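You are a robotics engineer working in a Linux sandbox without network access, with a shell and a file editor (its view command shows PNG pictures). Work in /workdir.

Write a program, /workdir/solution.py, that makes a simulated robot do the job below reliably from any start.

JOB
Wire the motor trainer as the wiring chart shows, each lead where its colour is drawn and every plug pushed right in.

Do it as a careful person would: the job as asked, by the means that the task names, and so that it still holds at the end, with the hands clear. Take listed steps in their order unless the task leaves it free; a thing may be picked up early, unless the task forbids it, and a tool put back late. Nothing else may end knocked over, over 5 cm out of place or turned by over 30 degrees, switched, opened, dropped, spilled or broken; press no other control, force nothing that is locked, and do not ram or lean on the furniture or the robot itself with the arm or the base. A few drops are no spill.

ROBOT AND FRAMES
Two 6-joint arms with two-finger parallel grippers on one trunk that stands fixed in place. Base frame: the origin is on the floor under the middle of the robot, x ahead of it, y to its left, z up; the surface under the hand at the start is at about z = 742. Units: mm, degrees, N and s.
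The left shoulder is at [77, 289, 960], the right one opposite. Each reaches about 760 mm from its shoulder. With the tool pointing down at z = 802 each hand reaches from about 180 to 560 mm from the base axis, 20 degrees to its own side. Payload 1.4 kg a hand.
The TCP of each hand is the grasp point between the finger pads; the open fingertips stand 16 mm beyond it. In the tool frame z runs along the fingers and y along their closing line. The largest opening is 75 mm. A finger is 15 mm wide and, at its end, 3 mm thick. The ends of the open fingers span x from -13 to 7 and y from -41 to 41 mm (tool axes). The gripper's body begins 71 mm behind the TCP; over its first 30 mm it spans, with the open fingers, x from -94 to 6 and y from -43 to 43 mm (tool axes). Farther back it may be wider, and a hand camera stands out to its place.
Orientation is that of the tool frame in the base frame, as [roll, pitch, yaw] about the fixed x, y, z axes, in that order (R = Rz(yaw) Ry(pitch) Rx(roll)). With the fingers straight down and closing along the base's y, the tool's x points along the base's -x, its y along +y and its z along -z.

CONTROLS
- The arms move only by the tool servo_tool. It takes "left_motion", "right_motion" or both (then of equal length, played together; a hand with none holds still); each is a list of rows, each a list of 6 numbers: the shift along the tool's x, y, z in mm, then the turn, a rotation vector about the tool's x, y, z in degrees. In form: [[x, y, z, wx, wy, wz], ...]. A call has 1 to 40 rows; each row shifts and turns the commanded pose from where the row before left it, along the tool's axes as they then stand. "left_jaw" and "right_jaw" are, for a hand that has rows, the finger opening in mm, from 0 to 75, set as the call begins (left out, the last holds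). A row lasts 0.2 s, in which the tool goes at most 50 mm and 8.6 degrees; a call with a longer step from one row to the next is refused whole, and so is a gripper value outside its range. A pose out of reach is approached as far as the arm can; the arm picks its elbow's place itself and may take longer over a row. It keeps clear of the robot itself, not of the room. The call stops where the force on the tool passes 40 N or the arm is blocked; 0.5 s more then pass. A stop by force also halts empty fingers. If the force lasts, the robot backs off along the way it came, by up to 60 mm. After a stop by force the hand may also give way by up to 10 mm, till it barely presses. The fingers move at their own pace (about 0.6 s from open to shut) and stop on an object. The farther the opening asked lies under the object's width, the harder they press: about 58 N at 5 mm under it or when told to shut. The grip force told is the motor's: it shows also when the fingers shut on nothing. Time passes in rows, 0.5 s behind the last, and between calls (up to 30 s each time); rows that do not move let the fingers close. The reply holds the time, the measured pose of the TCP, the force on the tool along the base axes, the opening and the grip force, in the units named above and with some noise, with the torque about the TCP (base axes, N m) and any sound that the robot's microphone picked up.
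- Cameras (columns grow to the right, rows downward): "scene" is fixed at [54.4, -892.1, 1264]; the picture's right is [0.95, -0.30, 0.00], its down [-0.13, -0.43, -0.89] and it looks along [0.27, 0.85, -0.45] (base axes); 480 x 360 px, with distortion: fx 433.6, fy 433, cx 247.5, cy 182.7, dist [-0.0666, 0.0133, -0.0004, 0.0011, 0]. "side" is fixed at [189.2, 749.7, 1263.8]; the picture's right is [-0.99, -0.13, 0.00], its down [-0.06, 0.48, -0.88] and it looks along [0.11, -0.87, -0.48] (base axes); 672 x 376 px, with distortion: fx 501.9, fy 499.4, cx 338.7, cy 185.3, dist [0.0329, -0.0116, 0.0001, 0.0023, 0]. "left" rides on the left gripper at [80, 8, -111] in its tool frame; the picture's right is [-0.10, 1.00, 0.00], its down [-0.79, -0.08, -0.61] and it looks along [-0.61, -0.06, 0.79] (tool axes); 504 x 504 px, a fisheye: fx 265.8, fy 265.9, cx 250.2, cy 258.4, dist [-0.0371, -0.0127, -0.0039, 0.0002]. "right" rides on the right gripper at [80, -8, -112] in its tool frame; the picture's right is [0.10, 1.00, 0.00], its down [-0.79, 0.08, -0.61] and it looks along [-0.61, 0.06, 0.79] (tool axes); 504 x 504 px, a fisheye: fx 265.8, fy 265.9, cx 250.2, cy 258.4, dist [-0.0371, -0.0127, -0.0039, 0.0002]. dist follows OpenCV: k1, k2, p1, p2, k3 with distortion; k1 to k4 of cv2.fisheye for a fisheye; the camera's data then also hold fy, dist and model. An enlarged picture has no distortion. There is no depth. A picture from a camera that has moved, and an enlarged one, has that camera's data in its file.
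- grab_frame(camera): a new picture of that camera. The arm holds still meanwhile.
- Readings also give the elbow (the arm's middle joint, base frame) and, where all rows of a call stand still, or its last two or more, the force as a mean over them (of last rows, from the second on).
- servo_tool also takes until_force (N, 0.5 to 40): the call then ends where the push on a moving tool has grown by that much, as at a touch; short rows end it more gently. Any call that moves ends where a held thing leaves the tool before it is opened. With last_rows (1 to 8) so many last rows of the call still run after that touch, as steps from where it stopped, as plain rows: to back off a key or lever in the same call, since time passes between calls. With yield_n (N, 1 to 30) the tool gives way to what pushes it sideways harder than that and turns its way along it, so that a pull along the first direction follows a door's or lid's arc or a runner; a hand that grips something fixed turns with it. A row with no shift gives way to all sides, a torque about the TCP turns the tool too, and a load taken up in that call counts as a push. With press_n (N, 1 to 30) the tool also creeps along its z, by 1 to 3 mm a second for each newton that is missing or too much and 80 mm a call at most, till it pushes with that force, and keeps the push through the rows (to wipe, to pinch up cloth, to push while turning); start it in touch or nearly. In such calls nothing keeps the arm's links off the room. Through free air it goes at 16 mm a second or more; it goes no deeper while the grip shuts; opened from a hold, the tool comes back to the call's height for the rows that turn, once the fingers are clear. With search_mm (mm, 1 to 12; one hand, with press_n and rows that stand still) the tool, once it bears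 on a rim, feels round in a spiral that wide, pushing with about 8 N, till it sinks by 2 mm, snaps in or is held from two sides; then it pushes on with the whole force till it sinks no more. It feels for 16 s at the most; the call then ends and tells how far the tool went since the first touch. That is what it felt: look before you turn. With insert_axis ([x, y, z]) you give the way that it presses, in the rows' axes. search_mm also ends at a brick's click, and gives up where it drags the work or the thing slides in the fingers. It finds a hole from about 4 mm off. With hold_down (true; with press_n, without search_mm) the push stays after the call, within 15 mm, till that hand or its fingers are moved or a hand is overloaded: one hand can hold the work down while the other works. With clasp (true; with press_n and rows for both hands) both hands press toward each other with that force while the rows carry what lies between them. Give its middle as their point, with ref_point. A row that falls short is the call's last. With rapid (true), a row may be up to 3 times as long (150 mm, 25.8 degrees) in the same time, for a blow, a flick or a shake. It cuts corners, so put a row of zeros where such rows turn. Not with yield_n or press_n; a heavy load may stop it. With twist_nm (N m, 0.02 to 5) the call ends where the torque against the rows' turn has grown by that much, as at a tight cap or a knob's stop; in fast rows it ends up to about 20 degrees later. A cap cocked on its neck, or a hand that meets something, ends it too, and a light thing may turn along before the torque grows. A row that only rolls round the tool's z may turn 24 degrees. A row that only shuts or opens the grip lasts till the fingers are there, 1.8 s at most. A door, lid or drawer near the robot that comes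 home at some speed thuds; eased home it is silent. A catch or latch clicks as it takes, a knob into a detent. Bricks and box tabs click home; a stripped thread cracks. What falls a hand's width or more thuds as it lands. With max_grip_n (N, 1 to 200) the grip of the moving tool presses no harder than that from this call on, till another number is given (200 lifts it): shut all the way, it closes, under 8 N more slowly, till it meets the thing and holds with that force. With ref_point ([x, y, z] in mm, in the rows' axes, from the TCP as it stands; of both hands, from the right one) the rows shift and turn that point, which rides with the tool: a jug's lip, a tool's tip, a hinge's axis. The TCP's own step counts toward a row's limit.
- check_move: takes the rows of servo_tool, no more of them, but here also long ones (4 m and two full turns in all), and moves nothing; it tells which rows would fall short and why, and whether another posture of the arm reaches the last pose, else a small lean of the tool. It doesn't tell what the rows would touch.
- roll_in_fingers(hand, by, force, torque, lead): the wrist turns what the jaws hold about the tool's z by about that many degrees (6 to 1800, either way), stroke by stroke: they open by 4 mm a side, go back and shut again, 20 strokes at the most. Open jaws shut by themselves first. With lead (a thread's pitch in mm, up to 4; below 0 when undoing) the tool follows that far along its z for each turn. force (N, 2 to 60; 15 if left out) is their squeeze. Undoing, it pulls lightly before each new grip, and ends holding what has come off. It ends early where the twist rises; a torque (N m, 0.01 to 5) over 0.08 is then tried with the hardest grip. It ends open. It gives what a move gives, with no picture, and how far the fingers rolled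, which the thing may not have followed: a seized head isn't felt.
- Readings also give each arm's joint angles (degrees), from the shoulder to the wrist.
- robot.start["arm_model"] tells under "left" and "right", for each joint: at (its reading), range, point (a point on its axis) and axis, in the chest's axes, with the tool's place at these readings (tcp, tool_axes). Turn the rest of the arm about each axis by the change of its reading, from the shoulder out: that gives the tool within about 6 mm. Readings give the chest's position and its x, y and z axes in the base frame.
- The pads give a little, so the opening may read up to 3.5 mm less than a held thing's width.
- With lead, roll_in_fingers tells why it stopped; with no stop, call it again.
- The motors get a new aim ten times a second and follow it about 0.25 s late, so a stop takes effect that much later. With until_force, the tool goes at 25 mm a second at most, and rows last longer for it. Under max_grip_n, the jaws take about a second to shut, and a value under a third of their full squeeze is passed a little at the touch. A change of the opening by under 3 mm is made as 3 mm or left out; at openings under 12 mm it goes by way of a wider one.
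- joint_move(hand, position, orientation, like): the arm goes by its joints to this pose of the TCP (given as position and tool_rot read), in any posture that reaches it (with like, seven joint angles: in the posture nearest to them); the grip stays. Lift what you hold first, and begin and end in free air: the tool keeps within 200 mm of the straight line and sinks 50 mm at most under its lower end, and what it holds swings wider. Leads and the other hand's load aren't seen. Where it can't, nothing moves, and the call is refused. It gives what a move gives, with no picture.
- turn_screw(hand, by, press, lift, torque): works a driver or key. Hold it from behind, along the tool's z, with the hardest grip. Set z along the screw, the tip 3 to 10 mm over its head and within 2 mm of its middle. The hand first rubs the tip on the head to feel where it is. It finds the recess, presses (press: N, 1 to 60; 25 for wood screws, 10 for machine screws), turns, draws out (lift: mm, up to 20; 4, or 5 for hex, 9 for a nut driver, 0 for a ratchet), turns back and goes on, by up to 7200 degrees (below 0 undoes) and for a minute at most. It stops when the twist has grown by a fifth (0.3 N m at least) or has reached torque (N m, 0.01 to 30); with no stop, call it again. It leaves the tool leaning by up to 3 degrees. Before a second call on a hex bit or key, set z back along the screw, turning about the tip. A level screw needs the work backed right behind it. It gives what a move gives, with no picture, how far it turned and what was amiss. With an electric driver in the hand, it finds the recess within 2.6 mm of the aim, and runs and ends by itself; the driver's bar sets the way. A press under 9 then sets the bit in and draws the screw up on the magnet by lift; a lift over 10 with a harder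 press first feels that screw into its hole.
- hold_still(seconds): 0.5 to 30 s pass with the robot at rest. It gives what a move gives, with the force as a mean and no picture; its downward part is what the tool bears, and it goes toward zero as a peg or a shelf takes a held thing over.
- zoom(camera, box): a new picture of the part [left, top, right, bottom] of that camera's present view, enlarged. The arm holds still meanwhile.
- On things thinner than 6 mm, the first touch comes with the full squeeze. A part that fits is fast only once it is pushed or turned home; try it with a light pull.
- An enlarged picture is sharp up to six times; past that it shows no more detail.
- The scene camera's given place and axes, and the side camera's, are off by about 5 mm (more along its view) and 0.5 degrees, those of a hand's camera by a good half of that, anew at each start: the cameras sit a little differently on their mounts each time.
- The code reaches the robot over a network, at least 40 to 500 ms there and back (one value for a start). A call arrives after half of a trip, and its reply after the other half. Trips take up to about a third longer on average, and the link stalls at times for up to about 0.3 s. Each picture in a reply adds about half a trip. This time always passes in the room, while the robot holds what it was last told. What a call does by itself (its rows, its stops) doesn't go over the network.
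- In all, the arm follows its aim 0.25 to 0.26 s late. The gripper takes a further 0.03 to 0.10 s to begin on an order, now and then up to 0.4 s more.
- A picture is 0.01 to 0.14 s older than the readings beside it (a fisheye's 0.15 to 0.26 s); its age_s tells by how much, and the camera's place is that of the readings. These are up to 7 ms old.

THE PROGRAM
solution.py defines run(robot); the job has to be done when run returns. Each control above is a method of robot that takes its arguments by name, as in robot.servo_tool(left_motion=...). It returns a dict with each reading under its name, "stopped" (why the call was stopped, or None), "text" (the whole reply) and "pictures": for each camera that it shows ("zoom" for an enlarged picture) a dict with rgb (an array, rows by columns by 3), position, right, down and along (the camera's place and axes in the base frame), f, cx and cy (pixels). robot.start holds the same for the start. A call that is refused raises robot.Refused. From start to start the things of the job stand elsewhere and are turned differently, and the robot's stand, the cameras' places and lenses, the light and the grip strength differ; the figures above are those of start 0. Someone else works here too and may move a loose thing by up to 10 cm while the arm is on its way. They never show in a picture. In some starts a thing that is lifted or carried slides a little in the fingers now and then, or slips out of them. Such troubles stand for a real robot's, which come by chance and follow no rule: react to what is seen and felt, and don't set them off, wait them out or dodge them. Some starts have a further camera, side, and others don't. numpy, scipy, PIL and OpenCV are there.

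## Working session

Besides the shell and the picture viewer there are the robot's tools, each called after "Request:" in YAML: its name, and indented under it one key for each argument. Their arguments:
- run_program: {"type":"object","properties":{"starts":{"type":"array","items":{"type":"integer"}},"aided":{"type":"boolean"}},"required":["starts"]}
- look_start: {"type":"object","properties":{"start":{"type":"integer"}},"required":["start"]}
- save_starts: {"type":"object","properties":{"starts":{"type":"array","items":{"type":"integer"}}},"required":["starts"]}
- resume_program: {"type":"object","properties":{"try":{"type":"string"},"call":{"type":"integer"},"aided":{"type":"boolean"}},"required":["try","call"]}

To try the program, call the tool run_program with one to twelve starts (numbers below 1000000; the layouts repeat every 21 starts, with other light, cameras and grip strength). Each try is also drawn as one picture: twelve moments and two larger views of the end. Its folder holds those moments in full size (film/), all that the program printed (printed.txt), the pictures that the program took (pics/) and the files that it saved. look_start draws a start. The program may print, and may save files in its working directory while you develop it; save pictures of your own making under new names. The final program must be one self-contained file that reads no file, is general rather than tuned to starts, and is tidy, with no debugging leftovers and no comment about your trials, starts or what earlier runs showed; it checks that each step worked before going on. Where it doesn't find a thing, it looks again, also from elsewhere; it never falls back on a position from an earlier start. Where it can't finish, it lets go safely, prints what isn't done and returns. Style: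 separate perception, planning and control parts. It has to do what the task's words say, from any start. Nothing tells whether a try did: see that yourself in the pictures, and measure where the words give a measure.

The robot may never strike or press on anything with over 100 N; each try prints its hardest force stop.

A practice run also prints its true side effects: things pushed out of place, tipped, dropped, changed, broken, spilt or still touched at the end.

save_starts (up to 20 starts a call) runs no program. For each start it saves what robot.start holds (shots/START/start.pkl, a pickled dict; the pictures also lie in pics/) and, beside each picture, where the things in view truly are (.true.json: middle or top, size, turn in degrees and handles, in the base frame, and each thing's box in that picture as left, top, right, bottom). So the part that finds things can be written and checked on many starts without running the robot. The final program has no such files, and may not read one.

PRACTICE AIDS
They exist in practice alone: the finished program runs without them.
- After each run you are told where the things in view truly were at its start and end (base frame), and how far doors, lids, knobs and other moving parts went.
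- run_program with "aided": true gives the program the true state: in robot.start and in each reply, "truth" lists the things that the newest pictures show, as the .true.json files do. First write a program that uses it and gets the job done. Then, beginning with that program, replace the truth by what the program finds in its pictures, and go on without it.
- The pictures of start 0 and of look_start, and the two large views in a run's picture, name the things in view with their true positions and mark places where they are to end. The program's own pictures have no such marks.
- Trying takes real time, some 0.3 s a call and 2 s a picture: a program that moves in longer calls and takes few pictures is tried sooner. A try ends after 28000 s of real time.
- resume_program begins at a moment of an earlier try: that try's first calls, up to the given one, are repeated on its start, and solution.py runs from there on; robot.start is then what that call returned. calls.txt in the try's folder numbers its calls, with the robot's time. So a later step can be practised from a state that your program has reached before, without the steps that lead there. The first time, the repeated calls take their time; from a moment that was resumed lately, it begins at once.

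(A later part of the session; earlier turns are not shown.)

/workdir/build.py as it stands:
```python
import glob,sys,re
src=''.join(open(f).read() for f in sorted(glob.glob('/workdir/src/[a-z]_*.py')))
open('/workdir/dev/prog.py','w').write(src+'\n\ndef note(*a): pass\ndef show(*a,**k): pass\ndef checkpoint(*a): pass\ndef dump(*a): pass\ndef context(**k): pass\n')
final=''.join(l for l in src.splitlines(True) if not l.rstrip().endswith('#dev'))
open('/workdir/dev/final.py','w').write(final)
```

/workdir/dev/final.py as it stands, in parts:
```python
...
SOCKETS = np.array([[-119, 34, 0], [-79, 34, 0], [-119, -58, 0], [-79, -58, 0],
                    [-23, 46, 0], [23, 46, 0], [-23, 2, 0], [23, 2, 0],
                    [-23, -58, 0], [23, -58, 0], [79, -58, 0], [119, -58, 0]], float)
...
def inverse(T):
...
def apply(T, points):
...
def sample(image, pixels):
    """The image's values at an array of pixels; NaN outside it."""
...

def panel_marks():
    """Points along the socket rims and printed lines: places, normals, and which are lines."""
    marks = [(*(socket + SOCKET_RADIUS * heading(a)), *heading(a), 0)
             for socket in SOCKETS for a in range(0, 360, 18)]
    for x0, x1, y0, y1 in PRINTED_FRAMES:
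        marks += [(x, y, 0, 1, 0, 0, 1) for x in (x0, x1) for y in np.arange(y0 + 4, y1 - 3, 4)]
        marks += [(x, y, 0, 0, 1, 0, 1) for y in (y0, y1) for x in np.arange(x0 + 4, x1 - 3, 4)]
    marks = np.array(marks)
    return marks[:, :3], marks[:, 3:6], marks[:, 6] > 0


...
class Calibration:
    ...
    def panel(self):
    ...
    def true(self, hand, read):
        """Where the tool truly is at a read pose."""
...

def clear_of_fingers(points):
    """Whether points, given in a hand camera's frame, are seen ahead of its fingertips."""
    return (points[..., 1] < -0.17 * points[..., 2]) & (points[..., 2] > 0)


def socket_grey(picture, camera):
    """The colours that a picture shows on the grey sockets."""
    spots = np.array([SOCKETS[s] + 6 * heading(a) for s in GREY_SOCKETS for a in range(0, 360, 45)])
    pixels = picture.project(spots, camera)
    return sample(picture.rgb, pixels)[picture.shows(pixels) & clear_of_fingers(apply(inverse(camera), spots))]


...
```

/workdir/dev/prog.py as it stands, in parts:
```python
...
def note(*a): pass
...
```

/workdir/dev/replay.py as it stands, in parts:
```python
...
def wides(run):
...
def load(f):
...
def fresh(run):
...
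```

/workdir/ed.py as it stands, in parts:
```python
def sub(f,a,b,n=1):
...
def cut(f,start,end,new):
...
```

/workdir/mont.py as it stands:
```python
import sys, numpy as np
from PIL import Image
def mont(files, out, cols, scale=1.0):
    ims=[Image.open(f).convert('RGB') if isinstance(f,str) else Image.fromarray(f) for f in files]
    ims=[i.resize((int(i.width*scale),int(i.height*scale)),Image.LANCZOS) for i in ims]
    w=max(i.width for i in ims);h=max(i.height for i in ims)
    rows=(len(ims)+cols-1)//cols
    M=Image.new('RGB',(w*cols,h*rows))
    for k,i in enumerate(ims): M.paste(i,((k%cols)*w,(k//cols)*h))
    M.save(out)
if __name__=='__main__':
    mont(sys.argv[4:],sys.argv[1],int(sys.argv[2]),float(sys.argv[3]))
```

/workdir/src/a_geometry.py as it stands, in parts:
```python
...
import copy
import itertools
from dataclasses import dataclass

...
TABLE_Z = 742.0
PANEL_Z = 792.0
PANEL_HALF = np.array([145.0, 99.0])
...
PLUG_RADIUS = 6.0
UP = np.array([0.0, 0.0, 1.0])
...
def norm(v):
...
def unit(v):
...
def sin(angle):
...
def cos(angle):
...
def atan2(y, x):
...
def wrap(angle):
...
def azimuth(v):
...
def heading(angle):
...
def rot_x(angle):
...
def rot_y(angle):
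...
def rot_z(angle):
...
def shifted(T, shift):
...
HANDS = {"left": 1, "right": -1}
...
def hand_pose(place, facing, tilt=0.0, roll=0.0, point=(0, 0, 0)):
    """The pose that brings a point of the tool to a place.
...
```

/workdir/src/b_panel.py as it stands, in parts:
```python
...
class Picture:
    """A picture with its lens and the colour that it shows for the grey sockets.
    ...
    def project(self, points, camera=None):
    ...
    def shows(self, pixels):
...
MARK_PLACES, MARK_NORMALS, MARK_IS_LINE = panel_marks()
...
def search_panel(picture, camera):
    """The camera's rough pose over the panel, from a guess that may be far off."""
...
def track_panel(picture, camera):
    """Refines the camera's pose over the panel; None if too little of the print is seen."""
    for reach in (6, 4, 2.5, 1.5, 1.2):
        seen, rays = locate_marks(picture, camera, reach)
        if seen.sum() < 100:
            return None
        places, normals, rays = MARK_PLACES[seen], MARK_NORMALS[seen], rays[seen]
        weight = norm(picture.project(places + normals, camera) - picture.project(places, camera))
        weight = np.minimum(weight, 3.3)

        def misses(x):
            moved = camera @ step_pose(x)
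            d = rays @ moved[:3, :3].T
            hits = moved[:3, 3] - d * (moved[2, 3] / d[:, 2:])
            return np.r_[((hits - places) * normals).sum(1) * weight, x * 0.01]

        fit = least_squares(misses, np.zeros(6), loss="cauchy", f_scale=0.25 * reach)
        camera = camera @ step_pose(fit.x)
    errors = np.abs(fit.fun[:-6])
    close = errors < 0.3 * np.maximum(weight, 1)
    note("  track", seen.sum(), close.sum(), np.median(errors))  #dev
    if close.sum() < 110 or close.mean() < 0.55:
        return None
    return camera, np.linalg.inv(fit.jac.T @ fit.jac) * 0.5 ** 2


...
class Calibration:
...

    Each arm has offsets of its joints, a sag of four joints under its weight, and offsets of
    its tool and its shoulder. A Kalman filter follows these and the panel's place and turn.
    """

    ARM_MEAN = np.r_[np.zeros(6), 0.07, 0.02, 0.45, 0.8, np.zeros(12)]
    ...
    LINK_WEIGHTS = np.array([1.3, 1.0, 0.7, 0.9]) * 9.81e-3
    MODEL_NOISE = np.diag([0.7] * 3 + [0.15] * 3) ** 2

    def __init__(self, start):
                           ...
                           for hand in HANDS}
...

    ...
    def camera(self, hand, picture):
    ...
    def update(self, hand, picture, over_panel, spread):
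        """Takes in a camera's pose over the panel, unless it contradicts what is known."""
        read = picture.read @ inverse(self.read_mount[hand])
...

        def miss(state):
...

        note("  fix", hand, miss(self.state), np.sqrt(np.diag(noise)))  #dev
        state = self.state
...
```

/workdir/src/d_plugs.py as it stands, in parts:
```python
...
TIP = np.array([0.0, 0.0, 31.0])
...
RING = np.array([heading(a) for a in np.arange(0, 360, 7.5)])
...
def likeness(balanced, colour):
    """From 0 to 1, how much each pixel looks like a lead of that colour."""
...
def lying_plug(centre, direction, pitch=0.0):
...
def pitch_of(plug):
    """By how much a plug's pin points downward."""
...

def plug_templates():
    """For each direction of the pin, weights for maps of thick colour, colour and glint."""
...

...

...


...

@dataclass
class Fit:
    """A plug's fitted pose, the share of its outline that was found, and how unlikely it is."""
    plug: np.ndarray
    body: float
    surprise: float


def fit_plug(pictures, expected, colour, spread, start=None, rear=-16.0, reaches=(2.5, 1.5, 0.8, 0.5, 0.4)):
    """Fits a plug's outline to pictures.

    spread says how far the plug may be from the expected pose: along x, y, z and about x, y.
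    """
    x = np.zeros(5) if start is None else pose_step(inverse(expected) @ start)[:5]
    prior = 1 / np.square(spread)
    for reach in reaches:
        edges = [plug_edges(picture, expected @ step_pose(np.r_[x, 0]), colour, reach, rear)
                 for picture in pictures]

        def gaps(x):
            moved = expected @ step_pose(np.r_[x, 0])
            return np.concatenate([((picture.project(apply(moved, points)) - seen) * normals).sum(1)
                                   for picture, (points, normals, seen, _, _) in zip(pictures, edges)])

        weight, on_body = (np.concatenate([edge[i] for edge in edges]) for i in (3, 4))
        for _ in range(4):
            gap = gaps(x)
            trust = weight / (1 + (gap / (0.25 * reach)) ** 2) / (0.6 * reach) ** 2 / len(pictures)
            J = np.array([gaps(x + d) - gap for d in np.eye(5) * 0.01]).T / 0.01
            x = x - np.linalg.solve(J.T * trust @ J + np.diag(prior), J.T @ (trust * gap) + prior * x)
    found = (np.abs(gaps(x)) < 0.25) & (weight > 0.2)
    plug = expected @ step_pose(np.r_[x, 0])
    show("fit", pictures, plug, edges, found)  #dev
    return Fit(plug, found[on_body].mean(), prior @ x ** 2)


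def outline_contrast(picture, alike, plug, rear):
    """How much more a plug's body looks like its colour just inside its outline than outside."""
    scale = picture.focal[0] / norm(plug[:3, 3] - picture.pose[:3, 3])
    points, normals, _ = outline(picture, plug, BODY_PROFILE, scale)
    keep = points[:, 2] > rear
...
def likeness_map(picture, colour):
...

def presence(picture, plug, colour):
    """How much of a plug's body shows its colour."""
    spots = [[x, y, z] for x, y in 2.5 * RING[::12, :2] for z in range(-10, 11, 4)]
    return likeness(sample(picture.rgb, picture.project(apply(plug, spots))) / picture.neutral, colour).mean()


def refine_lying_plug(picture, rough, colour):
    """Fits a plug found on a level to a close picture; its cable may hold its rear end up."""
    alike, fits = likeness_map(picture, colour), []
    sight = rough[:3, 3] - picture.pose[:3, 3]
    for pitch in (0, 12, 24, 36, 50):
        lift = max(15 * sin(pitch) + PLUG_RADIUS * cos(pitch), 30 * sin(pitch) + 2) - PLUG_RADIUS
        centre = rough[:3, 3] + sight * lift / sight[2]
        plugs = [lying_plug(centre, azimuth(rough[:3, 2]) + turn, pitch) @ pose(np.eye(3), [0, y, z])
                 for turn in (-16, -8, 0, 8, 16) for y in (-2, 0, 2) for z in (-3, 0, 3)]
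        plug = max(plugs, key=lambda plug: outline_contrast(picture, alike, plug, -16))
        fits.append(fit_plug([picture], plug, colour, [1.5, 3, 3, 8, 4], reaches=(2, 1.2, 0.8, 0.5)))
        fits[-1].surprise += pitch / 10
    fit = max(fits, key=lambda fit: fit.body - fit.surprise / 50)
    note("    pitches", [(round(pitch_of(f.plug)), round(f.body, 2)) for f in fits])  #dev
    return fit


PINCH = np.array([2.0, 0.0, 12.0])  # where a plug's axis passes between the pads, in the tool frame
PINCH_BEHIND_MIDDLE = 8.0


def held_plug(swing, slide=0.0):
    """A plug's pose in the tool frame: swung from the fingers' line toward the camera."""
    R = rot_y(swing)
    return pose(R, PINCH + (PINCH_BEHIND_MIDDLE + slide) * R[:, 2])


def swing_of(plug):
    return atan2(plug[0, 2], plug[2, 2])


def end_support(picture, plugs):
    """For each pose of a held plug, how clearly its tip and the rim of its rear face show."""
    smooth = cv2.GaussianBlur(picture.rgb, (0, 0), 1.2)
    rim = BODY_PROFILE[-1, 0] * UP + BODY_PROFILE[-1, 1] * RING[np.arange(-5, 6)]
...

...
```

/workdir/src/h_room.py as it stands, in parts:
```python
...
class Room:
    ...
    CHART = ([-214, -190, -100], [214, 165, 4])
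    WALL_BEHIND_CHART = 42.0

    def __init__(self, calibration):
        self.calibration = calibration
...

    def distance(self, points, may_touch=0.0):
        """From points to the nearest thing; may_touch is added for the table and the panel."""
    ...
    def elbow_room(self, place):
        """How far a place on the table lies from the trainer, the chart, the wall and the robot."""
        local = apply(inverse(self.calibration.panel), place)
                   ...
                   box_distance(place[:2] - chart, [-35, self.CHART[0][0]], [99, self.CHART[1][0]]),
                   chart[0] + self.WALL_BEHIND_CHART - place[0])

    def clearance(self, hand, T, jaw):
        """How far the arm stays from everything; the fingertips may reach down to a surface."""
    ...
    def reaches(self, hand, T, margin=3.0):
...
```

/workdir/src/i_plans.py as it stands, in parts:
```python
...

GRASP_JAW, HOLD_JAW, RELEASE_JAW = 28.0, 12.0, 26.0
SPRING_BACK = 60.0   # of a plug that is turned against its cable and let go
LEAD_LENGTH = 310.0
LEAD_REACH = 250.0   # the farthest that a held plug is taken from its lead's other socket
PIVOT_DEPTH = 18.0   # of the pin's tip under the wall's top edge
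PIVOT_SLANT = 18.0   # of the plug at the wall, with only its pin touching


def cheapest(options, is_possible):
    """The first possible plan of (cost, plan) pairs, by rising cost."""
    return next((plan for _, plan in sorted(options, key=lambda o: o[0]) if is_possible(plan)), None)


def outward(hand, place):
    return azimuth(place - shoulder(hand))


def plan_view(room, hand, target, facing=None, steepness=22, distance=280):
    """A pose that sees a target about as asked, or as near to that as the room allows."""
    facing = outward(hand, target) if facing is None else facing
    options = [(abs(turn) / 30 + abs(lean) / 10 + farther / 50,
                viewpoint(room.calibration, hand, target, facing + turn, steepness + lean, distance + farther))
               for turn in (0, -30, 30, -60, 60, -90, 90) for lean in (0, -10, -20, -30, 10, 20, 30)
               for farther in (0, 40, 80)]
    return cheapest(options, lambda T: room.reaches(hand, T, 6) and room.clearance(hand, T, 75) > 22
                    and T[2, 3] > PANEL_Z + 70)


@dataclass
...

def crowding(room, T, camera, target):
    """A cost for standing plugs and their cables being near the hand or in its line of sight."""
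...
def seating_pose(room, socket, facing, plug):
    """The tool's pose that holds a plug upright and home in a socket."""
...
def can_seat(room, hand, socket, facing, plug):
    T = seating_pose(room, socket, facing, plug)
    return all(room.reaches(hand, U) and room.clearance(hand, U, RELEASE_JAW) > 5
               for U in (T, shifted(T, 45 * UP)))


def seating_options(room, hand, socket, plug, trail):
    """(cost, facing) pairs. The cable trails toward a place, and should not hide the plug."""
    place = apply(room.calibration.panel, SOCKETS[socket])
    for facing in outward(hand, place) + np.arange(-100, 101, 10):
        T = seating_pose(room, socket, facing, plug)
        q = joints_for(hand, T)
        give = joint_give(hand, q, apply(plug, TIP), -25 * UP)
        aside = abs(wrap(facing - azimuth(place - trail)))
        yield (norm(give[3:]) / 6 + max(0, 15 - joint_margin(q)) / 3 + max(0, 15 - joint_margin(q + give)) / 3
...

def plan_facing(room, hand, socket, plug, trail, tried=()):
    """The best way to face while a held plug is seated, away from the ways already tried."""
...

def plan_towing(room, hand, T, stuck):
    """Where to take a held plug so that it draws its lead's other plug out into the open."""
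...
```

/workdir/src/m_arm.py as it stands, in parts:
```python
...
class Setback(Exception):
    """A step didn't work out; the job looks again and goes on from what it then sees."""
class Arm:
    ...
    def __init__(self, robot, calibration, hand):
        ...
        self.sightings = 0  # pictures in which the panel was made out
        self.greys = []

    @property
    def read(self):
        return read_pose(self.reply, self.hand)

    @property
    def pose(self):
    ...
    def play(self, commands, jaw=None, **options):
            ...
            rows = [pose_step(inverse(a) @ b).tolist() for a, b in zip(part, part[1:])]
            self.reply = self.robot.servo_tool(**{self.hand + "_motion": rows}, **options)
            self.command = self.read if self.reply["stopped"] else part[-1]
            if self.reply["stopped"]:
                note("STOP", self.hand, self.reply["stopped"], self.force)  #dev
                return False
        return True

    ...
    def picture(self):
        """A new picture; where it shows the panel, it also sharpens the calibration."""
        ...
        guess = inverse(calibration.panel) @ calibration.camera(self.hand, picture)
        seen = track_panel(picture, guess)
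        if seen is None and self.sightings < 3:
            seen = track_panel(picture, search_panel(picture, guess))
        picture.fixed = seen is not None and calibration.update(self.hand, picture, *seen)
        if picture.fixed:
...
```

```bash
cd /workdir; ./lg 024_start26 156 168 | grep -vE "desc|ends| held|scan (red|yel|gre|blu|ora)" | cut -c1-170;  ./lg 024_start26 302 318 | grep -vE "desc|ends| held|scan (red|yel|gre|blu|ora)" | cut -c1-170; python3 pic.py 024_start26 4 380 158 160 163 164 304 306 309 310
```

```text
 156 rise 4 red -0.31 0.91 0.93
 156 SEATED red 4 snap False rise -0.31 True
 156 == plug black t=270 {0: 'red', 4: 'red'}
 158 scan black [(1.15, ([507., 197.]), -90), (1.14, ([549., 198.]), -90), (0.83, ([341., 6.]), -8), (0.64, ([347., 137.]), -105), (0.63, ([322., 122.]), -15), (0.55, ([3
 159 pitches [(2, 0.97), (7, 0.89), (27, 0.53), (35, 0.6), (48, 0.49)]
 160 pitches [(3, 0.92), (7, 0.89), (24, 0.46), (34, 0.51), (44, 0.35)]
 161 pitches [(2, 0.41), (8, 0.42), (26, 0.37), (32, 0.3), (48, 0.04)]
 161 plugs black [(([507., 201., 745.]), -88, 2, 0.97), (([549., 202., 745.]), -88, 3, 0.92), (([343., 7., 745.]), 0, 2, 0.41)]
 161 grasp [343.2 6.8 745.2] skew 0 swing -52.4 cost 0.75
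 164 hover [2.3 -0.1 -0.5 0.4 2.1 -0. ] 0.07 0.0
 164 SETBACK the plug isn't where it was seen
 164 == plug black t=280 {0: 'red', 4: 'red'}
 166 scan black [(1.12, ([507., 198.]), -90), (1.11, ([549., 199.]), -90), (0.87, ([340., 7.]), -8), (0.65, ([347., 140.]), -105), (0.63, ([325., 125.]), -15), (0.59, ([3
 167 pitches [(2, 0.95), (7, 0.89), (24, 0.49), (36, 0.52), (49, 0.46)]
 168 pitches [(2, 0.95), (8, 0.87), (22, 0.49), (33, 0.52), (47, 0.2)]
 302 == plug black t=504 {0: 'red', 4: 'red', 1: 'black'}
 304 scan black [(1.12, ([390., 125.]), 60), (0.71, ([333., -17.]), 15), (0.68, ([280., -63.]), -67), (0.63, ([281., -31.]), -67), (0.59, ([335., 26.]), 7), (0.58, ([333.
 305 pitches [(-3, 0.97), (9, 0.89), (26, 0.56), (37, 0.46), (44, 0.39)]
 306 pitches [(0, 0.43), (5, 0.14), (25, 0.11), (38, 0.12), (50, 0.1)]
 307 pitches [(0, 0.09), (11, 0.09), (24, 0.1), (36, 0.12), (50, 0.08)]
 307 plugs black [(([392., 124., 746.]), 60, -3, 0.97), (([335., -21., 748.]), 1, 0, 0.43), (([279., -66., 749.]), -86, 0, 0.09)]
 307 grasp [335. -20.9 748.2] skew 0 swing -59.67 cost 1.5
 310 hover [0.4 -0.1 -0.4 -0.5 -1.7 0. ] 0.15 0.08
 310 SETBACK the plug isn't where it was seen
 310 == plug black t=518 {0: 'red', 4: 'red', 1: 'black'}
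 312 scan black [(1.07, ([392., 127.]), 60), (0.77, ([336., -31.]), 15), (0.75, ([336., 14.]), 7), (0.71, ([333., 235.]), 7), (0.65, ([276., -46.]), -67), (0.62, ([275., 
 313 pitches [(5, 0.96), (8, 0.89), (25, 0.58), (34, 0.46), (45, 0.4)]
 314 pitches [(-4, 0.42), (10, 0.22), (27, 0.11), (36, 0.11), (49, 0.15)]
 315 pitches [(-4, 0.48), (18, 0.43), (21, 0.35), (36, 0.32), (50, 0.19)]
 315 plugs black [(([393., 124., 746.]), 57, 5, 0.96), (([336., -34., 749.]), 4, -4, 0.42), (([339., 13., 746.]), 3, -4, 0.48)]
 315 grasp [339.2 13.1 746.4] skew 8 swing -57.65 cost 1.23
 318 hover [1.7 0.4 -0.7 1.1 -0.4 0. ] 0.06 0.0
 318 SETBACK the plug isn't where it was seen
 318 == plug yellow t=531 {0: 'red', 4: 'red', 1: 'black'}
```

View /workdir/v/a.png

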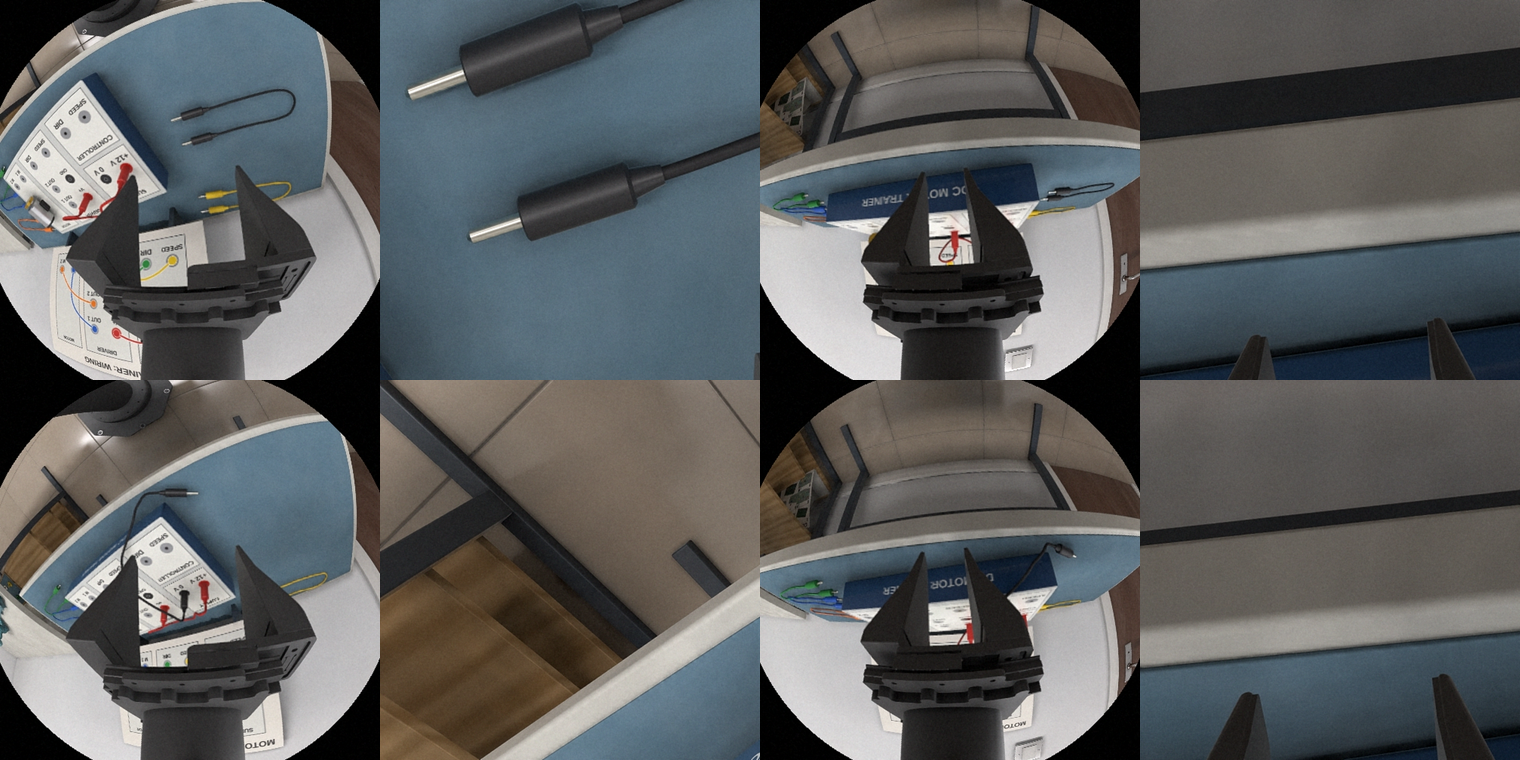

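```bash
cd /workdir; cat ed.py; cp -r src src_024; cat > /tmp/e1.py <<'EOF'
import sys; sys.path.insert(0,'/workdir')
from ed import *
sub('b_panel','''def panel_marks():''','''def clear_of_fingers(points):
    """Whether points, given in a hand camera's frame, are seen ahead of its fingertips."""
    return (points[..., 1] < -0.17 * points[..., 2]) & (points[..., 2] > 0)


def panel_marks():''')
cut('c_chart','def clear_of_fingers(points):','def socket_grey','')
EOF
grep -n "clear_of_fingers" src/*.py | head -3
```

```text
def sub(f,a,b,n=1):
    f='/workdir/src/'+f if '/' not in f else f
    s=open(f).read(); assert a in s,(f,a); open(f,'w').write(s.replace(a,b,n))
def cut(f,start,end,new):
    f='/workdir/src/'+f if '/' not in f else f
    s=open(f).read(); i=s.index(start); j=s.index(end,i) if end else len(s); open(f,'w').write(s[:i]+new+s[j:])
src/d_plugs.py:18:def clear_of_fingers(points):
src/d_plugs.py:27:    return sample(picture.rgb, pixels)[picture.shows(pixels) & clear_of_fingers(apply(inverse(camera), spots))]
src/d_plugs.py:78:    usable = np.uint8(picture.shows(pixels) & clear_of_fingers(apply(inverse(picture.pose), grid)))
```

```bash
cd /workdir; cat > /tmp/e1.py <<'EOF'
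import sys; sys.path.insert(0,'/workdir')
from ed import *
sub('b_panel.py','''def panel_marks():''','''def clear_of_fingers(points):
    """Whether points, given in a hand camera's frame, are seen ahead of its fingertips."""
    return (points[..., 1] < -0.17 * points[..., 2]) & (points[..., 2] > 0)


def panel_marks():''')
cut('d_plugs.py','def clear_of_fingers(points):','def socket_grey','')
cut('b_panel.py','    errors = np.abs(fit.fun[:-6])','    return camera, np.linalg.inv(fit','''    close = seen.copy()
    close[seen] = np.abs(fit.fun[:-6]) < 0.3 * np.maximum(weight, 1)
    in_view = picture.shows(picture.project(MARK_PLACES, camera))
    in_view &= clear_of_fingers(apply(inverse(camera), MARK_PLACES))
    sockets = (close[~MARK_IS_LINE].reshape(len(SOCKETS), -1).mean(1) >= 0.5).sum()
    note("  track", seen.sum(), close.sum(), (close & in_view).sum(), in_view.sum(), sockets)  #dev
    if sockets < 5 and (close & in_view).sum() < max(110, 0.65 * in_view.sum()):
        return None
''')
sub('b_panel.py','''    """Refines the camera's pose over the panel; None if too little of the print is seen."""''',
'''    """Refines the camera's pose over the panel; None if too little of the print is found.

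    The printed lines alone also match when they are a whole field off, so either several sockets
    or most of what is in view have to match.
    """''')
cut('b_panel.py','        note("  fix", hand, miss(self.state)',None,'''        def corrected(covariance):
            state = self.state
            for _ in range(3):
                now = miss(state)
                H = np.array([miss(state + d) - now for d in np.eye(len(state)) * 0.01]).T / 0.01
                surprise = -now - H @ (self.state - state)
                weight = np.linalg.inv(H @ covariance @ H.T + noise)
                gain = covariance @ H.T @ weight
                state = self.state + gain @ surprise
            return surprise @ weight @ surprise, state, covariance - gain @ H @ covariance

        note("  fix", hand, miss(self.state), np.sqrt(np.diag(noise)))  #dev
        doubt, state, covariance = corrected(self.covariance)
        note("     chi", doubt, state[-3:])  #dev
        if doubt > 40:
            if_moved = corrected(self.covariance + np.diag(np.r_[np.zeros(len(state) - 3), self.PANEL_SHIFT] ** 2))
            if if_moved[0] < doubt / 4:
                doubt, state, covariance = if_moved
                note("MOVED", state[-3:] - self.state[-3:], round(doubt))  #dev
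        if doubt < 150:
            self.state, self.covariance = state, covariance
        return doubt < 150
''')
sub('b_panel.py','''    MODEL_NOISE =''','''    PANEL_SHIFT = np.array([60.0, 60.0, 15.0])  # how far the loose trainer may be moved
    MODEL_NOISE =''')
sub('b_panel.py','''        """Takes in a camera's pose over the panel, unless it contradicts what is known."""''',
'''        """Takes in a camera's pose over the panel, unless not even a moved trainer explains it."""''')
sub('m_arm.py','''        seen = track_panel(picture, guess)
        if seen is None and self.sightings < 3:
            seen = track_panel(picture, search_panel(picture, guess))
''','''        seen = track_panel(picture, guess) or track_panel(picture, search_panel(picture, guess))
''')
EOF
python3 /tmp/e1.py; python3 build.py; cat > dev/t25.py <<'EOF'
from replay import *
import time
log=[]
prog.note=lambda *a: log.append(a)
run=sys.argv[1]; c=fresh(run); out=[]; t0=time.process_time(); k=0
for n,h,f in wides(run)[:int(sys.argv[2])]:
    p=Picture(load(f)); g=inverse(c.panel)@c.camera(h,p); log.clear()
    seen=track_panel(p,g) or track_panel(p,search_panel(p,g)); ok=seen is not None and c.update(h,p,*seen); k+=ok
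    for a in log:
        if a[0]=='MOVED': out.append('%d MOVED %s %s'%(n,a[1].round(1),a[2]))
        if a[0]=='     chi' and a[1]>30: out.append('%d chi%d'%(n,a[1]))
    if seen is not None and not ok: out.append('%d REJ'%n)
print(run,k,c.state[-3:],'cpu %.0f'%(time.process_time()-t0),'; '.join(out))
EOF
cd dev; export OMP_NUM_THREADS=1 OPENBLAS_NUM_THREADS=1; python3 t25.py 024_start21 110 & python3 t25.py 024_start31 70; wait; python3 t25.py 024_start54 40 & python3 t25.py 024_start26 150; wait
```

```text
024_start31 52 [334.7  32.5   1.1] cpu 13 
024_start21 94 [ 376.5 -118.3   24.8] cpu 20 403 chi17444; 403 MOVED [-15.4 -52.6  17.3] 3
024_start54 12 [306.3 -39.5  -5.4] cpu 3 
024_start26 116 [515.2 -25.6   8.2] cpu 29 158 chi30
```

```bash
cd /workdir; cat > /tmp/e2.py <<'EOF'
import sys; sys.path.insert(0,'/workdir')
from ed import *
# ---------------- perception
cut('d_plugs.py','def presence(picture','PINCH = np.array','''def presence(picture, plug, colour):
    """How much of a plug's body shows its colour."""
    spots = [[x, y, z] for x, y in 2.5 * RING[::12, :2] for z in range(-10, 11, 4)]
    return likeness(sample(picture.rgb, picture.project(apply(plug, spots))) / picture.neutral, colour).mean()


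def with_pin_first(picture, plug, colour):
    """A plug's pose, reversed if the colour of the cable shows where the pin should be."""
    pixels = picture.project(apply(plug, np.outer([20, 23, 26, -20, -23, -26], UP)))
    alike = likeness(sample(picture.rgb, pixels) / picture.neutral, colour)
    return plug_along(plug[:3, 3], -plug[:3, 2]) if alike[:3].sum() > alike[3:].sum() + 1 else plug


def refine_lying_plug(picture, rough, colour):
    """Fits a plug found on a level to a close picture; its cable may hold its rear end up."""
    alike, fits = likeness_map(picture, colour), []
    rough = with_pin_first(picture, rough, colour)
    sight = rough[:3, 3] - picture.pose[:3, 3]
    for pitch in (0, 12, 24, 36):
        lift = max(15 * sin(pitch) + PLUG_RADIUS * cos(pitch), 30 * sin(pitch) + 2) - PLUG_RADIUS
        centre = rough[:3, 3] + sight * lift / sight[2]
        plugs = [lying_plug(centre, azimuth(rough[:3, 2]) + turn, pitch) @ pose(np.eye(3), [0, y, z])
                 for turn in (-16, -8, 0, 8, 16) for y in (-2, 0, 2) for z in (-3, 0, 3)]
        plug = max(plugs, key=lambda plug: outline_contrast(picture, alike, plug, -16))
        fits.append(fit_plug([picture], plug, colour, [1.5, 3, 3, 8, 4], reaches=(2, 1.2, 0.8, 0.5)))
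        fits[-1].surprise += pitch / 10
    note("    pitches", [(round(pitch_of(f.plug)), round(f.body, 2)) for f in fits])  #dev
    return max(fits, key=lambda fit: fit.body - fit.surprise / 50)


def refine_free_plug(picture, rough, colour):
    """Fits a plug of any height and slope, given about where it shows in a close picture."""
    alike, eye = likeness_map(picture, colour), picture.pose[:3, 3]
    sight = rough[:3, 3] - eye
    side = unit(np.cross(sight, rough[:3, 2]))
    flat = np.cross(side, unit(sight))

    def plug_at(lean, across, along, turn, depth):
        axis = (flat * cos(turn) + side * sin(turn)) * cos(lean) + unit(sight) * sin(lean)
        return plug_along(eye + (sight + across * side + along * flat) * np.exp(depth), axis)

    fits = []
    for lean in (-54, -36, -15, 15, 36, 54):
        x = np.zeros(4)
        for scale, step in itertools.product((1, 0.6, 0.3), np.diag([2, 3, 9, 0.08])):
            x = max((x + k * scale * step for k in range(-3, 4)),
                    key=lambda x: outline_contrast(picture, alike, plug_at(lean, *x), -16))
        plug = with_pin_first(picture, plug_at(lean, *x), colour)
        fits.append(fit_plug([picture], plug, colour, [15, 15, 8, 12, 12], reaches=(2, 1.2, 0.8, 0.5)))
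    note("    frees", [(round(f.plug[2, 3]), round(pitch_of(f.plug)), round(f.body, 2)) for f in fits])  #dev
    return max(fits, key=lambda fit: fit.body - fit.surprise / 200)


''')
sub('d_plugs.py','''def plug_templates():''','''def plug_along(centre, axis):
    return lying_plug(centre, azimuth(axis), atan2(-axis[2], norm(axis[:2])))


def plug_templates():''')
sub('d_plugs.py','''def end_support(''','''def slide_of(plug):
    """How much farther out of the fingers than usual a held plug sits."""
    return -apply(inverse(plug), PINCH)[2] - PINCH_BEHIND_MIDDLE


def end_support(''')

# ---------------- planning
cut('i_plans.py','GRASP_JAW, HOLD_JAW','def cheapest','''GRASP_JAW, HOLD_JAW, RELEASE_JAW = 28.0, 12.0, 26.0
LEAD_LENGTH = 310.0
LEAD_REACH = 220.0   # the farthest that a held plug is taken from its lead's other socket
PIVOT_DEPTH = 18.0   # of the pin's tip under the wall's top edge
PIVOT_SLANT = 18.0   # of the plug at the wall, with only its pin touching
PIVOT_LOSS = 6.0     # of the swing, as the pads spring back
SEATING_SWINGS = (5.0, 45.0)
SWING_COSTS = {-72: 4.5, -48: 1, 0: 1, 12: 0, 34: 0, 46: 2, 60: 2.5, 84: 5.5}


@dataclass
class Errand:
    """One plug's way into a socket.

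    tether is the place of its lead's other plug once that is seated, trail a place toward which
    its cable trails, and swing the way in which it is best held.
    """
    colour: str
    socket: int
    tether: np.ndarray
    trail: np.ndarray
    swing: float = None

    def allows(self, place):
        return self.tether is None or norm(place - self.tether) < LEAD_REACH


''')
cut('i_plans.py','@dataclass\nclass Grasp','def crowding','''@dataclass
class Grasp:
    """The tool's pose and opening round a plug, and the swing with which it will be held."""
    pose: np.ndarray
    jaw: float
    swing: float
    cost: float

    @property
    def hover(self):
        return shifted(self.pose, 35 * UP)


def grasps_of(plug, tried):
    """Grasps across a plug's rear half; the shutting fingers square a plug that lies askew."""
    tried = [T for T in tried if norm(T[:3, 3] - plug[:3, 3]) < 35]
    for turn, tilt, spin in itertools.product(np.arange(0, 360, 7.5), range(42, -25, -6), range(-21, 22, 7)):
        R = rot_z(azimuth(plug[:3, 2]) + turn) @ rot_x(spin) @ rot_y(180 - tilt)
        axis = plug[:3, 2] @ R
        askew = abs(axis[1])
        if askew < 0.8:
            place = apply(plug, [0, 0, 1 - PINCH_BEHIND_MIDDLE + 10 * askew]) + UP * 9 * abs(sin(spin))
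            cost = (askew * 5) ** 2 + (spin / 9) ** 2 + abs(tilt - 30) / 100
            cost += sum(max(0, 4 - 8 * np.linalg.norm(R - T[:3, :3])) for T in tried)
            yield Grasp(pose(R, place - R @ PINCH), GRASP_JAW + 22 * askew, atan2(axis[0], axis[2]), cost)


def can_grasp(room, hand, grasp):
    return all(room.clearance(hand, T, grasp.jaw) > 4 and room.reaches(hand, T) for T in (grasp.pose, grasp.hover))


def plan_grasp(room, hand, plug, errand, tried):
    """A grasp in which the plug can be seated, or from which it can be swung pin-down."""

    @functools.cache
    def leads_on(swing):
        return bool(plan_facing(room, hand, errand, held_plug(swing)) is not None
                    or plan_pivot(room, hand, plug, held_plug(swing), errand))

    grasps = [grasp for grasp in grasps_of(plug, tried) if min(SWING_COSTS) < grasp.swing < max(SWING_COSTS)]
    for grasp in grasps:
        grasp.cost += np.interp(grasp.swing, list(SWING_COSTS), list(SWING_COSTS.values()))
    return cheapest([(grasp.cost, grasp) for grasp in grasps],
                    lambda grasp: can_grasp(room, hand, grasp) and leads_on(4 * round(grasp.swing / 4)))


''')
sub('i_plans.py','''    return all(room.reaches(hand, U) and room.clearance(hand, U, RELEASE_JAW) > 5
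''','''    return all(room.clearance(hand, U, RELEASE_JAW) > 5 and room.reaches(hand, U)
''')
sub('i_plans.py','''def seating_options(room, hand, socket, plug, trail):
    """(cost, facing) pairs. The cable trails toward a place, and should not hide the plug."""
    place = apply(room.calibration.panel, SOCKETS[socket])
    for facing in outward(hand, place) + np.arange(-100, 101, 10):
        T = seating_pose(room, socket, facing, plug)''','''def seating_options(room, hand, errand, plug):
    """(cost, facing) pairs. The wrist should bear the push, and the cable not hide the plug."""
    place = room.socket(errand.socket)
    for facing in outward(hand, place) + np.arange(-100, 101, 10):
        T = seating_pose(room, errand.socket, facing, plug)''')
sub('i_plans.py','azimuth(place - trail)','azimuth(place - errand.trail)')
cut('i_plans.py','def plan_facing','def plan_towing','''def plan_facing(room, hand, errand, plug, tried=()):
    """The best way to face while a held plug is seated, away from the ways already tried."""
    if not SEATING_SWINGS[0] < swing_of(plug) < SEATING_SWINGS[1]:
        return None
    options = [(cost + sum(max(0, 30 - abs(facing - other)) / 5 for other in tried), facing)
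               for cost, facing in seating_options(room, hand, errand, plug)]
    return cheapest(options, lambda facing: can_seat(room, hand, errand.socket, facing, plug))


def plan_swing(room, hand, errand):
    """The swing with which a plug is best held for a socket, with some leeway if possible."""
    options = [(cost + abs(swing - 20) / 8 + (6 - leeway), (facing, swing, leeway))
               for swing in range(12, 41, 4) for cost, facing in seating_options(room, hand, errand, held_plug(swing))
               for leeway in (6, 3, 0)]
    plan = cheapest(options, lambda p: all(can_seat(room, hand, errand.socket, p[0], held_plug(p[1] + off))
                                           for off in (-p[2], p[2] / 2)))
    return None if plan is None else plan[1]


@dataclass
class Pivot:
    """Poses that lead up to a wall, press the pin on it while the hand tilts, and back off."""
    inward: np.ndarray
    near: list
    along: list
    away: np.ndarray


def pivot_at(wall, inward, plug, wanted):
    """The hand faces the wall to raise a plug's swing, and backs against it to lower it."""
    swing, lever = swing_of(plug), norm(apply(plug, TIP) - PINCH)
    sense = np.sign(wanted - swing)

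    def at(slant, tilt, back=0.0):
        pinch = wall - heading(inward) * (lever * sin(slant) + 2 + back) + UP * lever * cos(slant)
        return hand_pose(pinch, inward + 90 - 90 * sense, tilt, 0, PINCH)

    last = wanted + sense * (PIVOT_SLANT + PIVOT_LOSS)
    slant = min(np.clip(abs(swing - 6) - 18, 42, 54), abs(last - swing))
    first = swing + sense * slant
    return Pivot(heading(inward), [shifted(at(slant, first, 18), 25 * UP), at(slant, first, 5)],
                 [at(PIVOT_SLANT, tilt) for tilt in np.linspace(first, last, 4)],
                 shifted(at(PIVOT_SLANT, last, 14), 12 * UP))


def plan_pivot(room, hand, start, plug, errand):
    """The poses for a pivot at the handiest free stretch of the trainer's walls."""
    panel, (half_x, half_y) = room.calibration.panel, PANEL_HALF
    sites = [([side * half_x, y], [-side, 0]) for side in (-1, 1) for y in range(-80, 81, 10)]
    sites += [([x, -half_y], [0, 1]) for x in range(-125, 126, 25)]
    options = []
    for (spot, inward), skew in itertools.product(sites, (0, -12, 12, -24, 24)):
        wall = apply(panel, [*spot, -PIVOT_DEPTH])
        if errand.allows(wall):
            pivot = pivot_at(wall, azimuth(panel[:3, :2] @ inward) + skew, plug, errand.swing)
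            near = min([norm(SOCKETS[s, :2] - spot) for s in room.plugged], default=60)
            turn = wrap(azimuth(pivot.away[:3, 1]) - azimuth(start[:3, 1]))
            way = norm(wall - start[:3, 3]) + norm(wall - room.socket(errand.socket))
            options.append((way / 60 + abs(skew) / 8 + max(0, 60 - near) / 8 + abs(turn) / 45, pivot))
    return cheapest(options, lambda pivot: all(
        room.clearance(hand, T, HOLD_JAW) > 5 and room.reaches(hand, T, 6)
        for T in (pivot.along[0], pivot.along[-1], *pivot.near, pivot.away)))


def laying_pose(R, plug, place):
    """The tool's pose, turned as R, that sets a held plug down on a place."""
    T = pose(R, place - R @ PINCH)
    lowest = min(apply(T @ plug, TIP)[2] - 2, *apply(T, [[7, 0, 16], [-5, 0, 16]])[:, 2])
    return shifted(T, (place[2] + 1 - lowest) * UP)


def plan_shift(room, hand, plug, errand, others, tried):
    """A grasp and a laying pose that take a plug from a tight spot out into the open."""
    grasp = cheapest([(grasp.cost, grasp) for grasp in grasps_of(plug, tried)],
                     lambda grasp: can_grasp(room, hand, grasp))
    options = []
    for x, y in itertools.product((200, 230, 260, 290), range(-90, 61, 30)) if grasp else ():
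        place = apply(room.calibration.panel, [-HANDS[hand] * x, y, TABLE_Z - PANEL_Z])
        if norm(place - plug[:3, 3]) > 40 and errand.allows(place + 30 * unit(room.socket(errand.socket) - place)):
            near = min([norm(other[:3, 3] - place) for other in others], default=70)
            cost = max(0, 70 - near) / 12 + max(0, 130 - room.elbow_room(place)) / 15 + abs(place[0] - 370) / 100
            options += [(cost + abs(turn) / 30,
                         laying_pose(rot_z(turn) @ grasp.pose[:3, :3], held_plug(grasp.swing), place))
                        for turn in range(-90, 91, 30)]
    T = cheapest(options, lambda T: room.clearance(hand, T, GRASP_JAW) > 6 and room.reaches(hand, T, 4))
    return None if T is None else (grasp, T)


''')
sub('a_geometry.py','import itertools\n','import functools\nimport itertools\n')
sub('h_room.py','''    def distance(self, points''','''    def socket(self, index):
        return apply(self.calibration.panel, SOCKETS[index])

    def distance(self, points''')
sub('h_room.py','''    WALL_BEHIND_CHART = 42.0
''','''    WALL_BEHIND_CHART = 42.0
    EDGE_BEFORE_CHART = 340.0
''')
sub('h_room.py','''        """How far a place on the table lies from the trainer, the chart, the wall and the robot."""''','''        """How far a place on the table lies from its edge and from what stands round it."""''')
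sub('h_room.py','''                   chart[0] + self.WALL_BEHIND_CHART - place[0])''','''                   chart[0] + self.WALL_BEHIND_CHART - place[0], place[0] - chart[0] + self.EDGE_BEFORE_CHART + 30)''')

# ---------------- arm
sub('m_arm.py','''        self.greys = []
''','''        self.greys = []
        self.snapped = False  # whether a plug was heard to snap in
''')
sub('m_arm.py','''            self.reply = self.robot.servo_tool(**{self.hand + "_motion": rows}, **options)
''','''            try:
                self.reply = self.robot.servo_tool(**{self.hand + "_motion": rows}, **options)
            except self.robot.Refused as refusal:
                raise Setback(f"a move was refused: {refusal}") from refusal
            self.snapped |= "snap" in str(self.reply.get("heard"))
''')
sub('m_arm.py','''    @property
    def force(self):
        return np.array(self.reply.get(self.hand + "_mean force", self.reply[self.hand + "_force"]))

''','''    force = property(lambda self: np.array(self.reply.get(self.hand + "_mean force", self.reply[self.hand + "_force"])))  #dev
''')
EOF
python3 /tmp/e2.py; grep -n "Refused" runs/*/printed.txt | head -3; grep -n "EDGE\|table" -i dev/*.txt 2>/dev/null | head; python3 - <<'EOF'
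import json,glob
t=json.load(open(glob.glob('/workdir/shots/5/pics/*scene*.true.json')[0])); print(str(t)[:600])
EOF
```

```text
runs/012_start0/printed.txt:16:    raise Refused(got["refused"])
runs/012_start0/printed.txt:17:Refused: row 2 steps farther than a row can; nothing moved
{'time_s': 0.0, 'things': [{'name': 'red patch lead', 'centre': [413.0, 271.0, 745.0], 'corners': [[385.0, 324.0, 744.0], [409.0, 198.0, 748.0], [450.0, 209.0, 748.0], [411.0, 332.0, 744.0]], 'top_z': 748.0, 'box': [258, 288, 286, 347]}, {'name': 'red plug', 'centre': [416.0, 174.0, 748.0], 'size': [12.0, 12.0, 54.0], 'yaw': 15.0, 'tilt': 90, 'foot_top_z': [742.0, 754.0], 'box': [273, 267, 279, 282]}, {'name': 'red plug', 'centre': [456.0, 184.0, 748.0], 'size': [12.0, 12.0, 54.0], 'yaw': 15.0, 'tilt': 90, 'foot_top_z': [742.0, 754.0], 'box': [254, 268, 261, 289]}, {'name': 'black patch lead',
```

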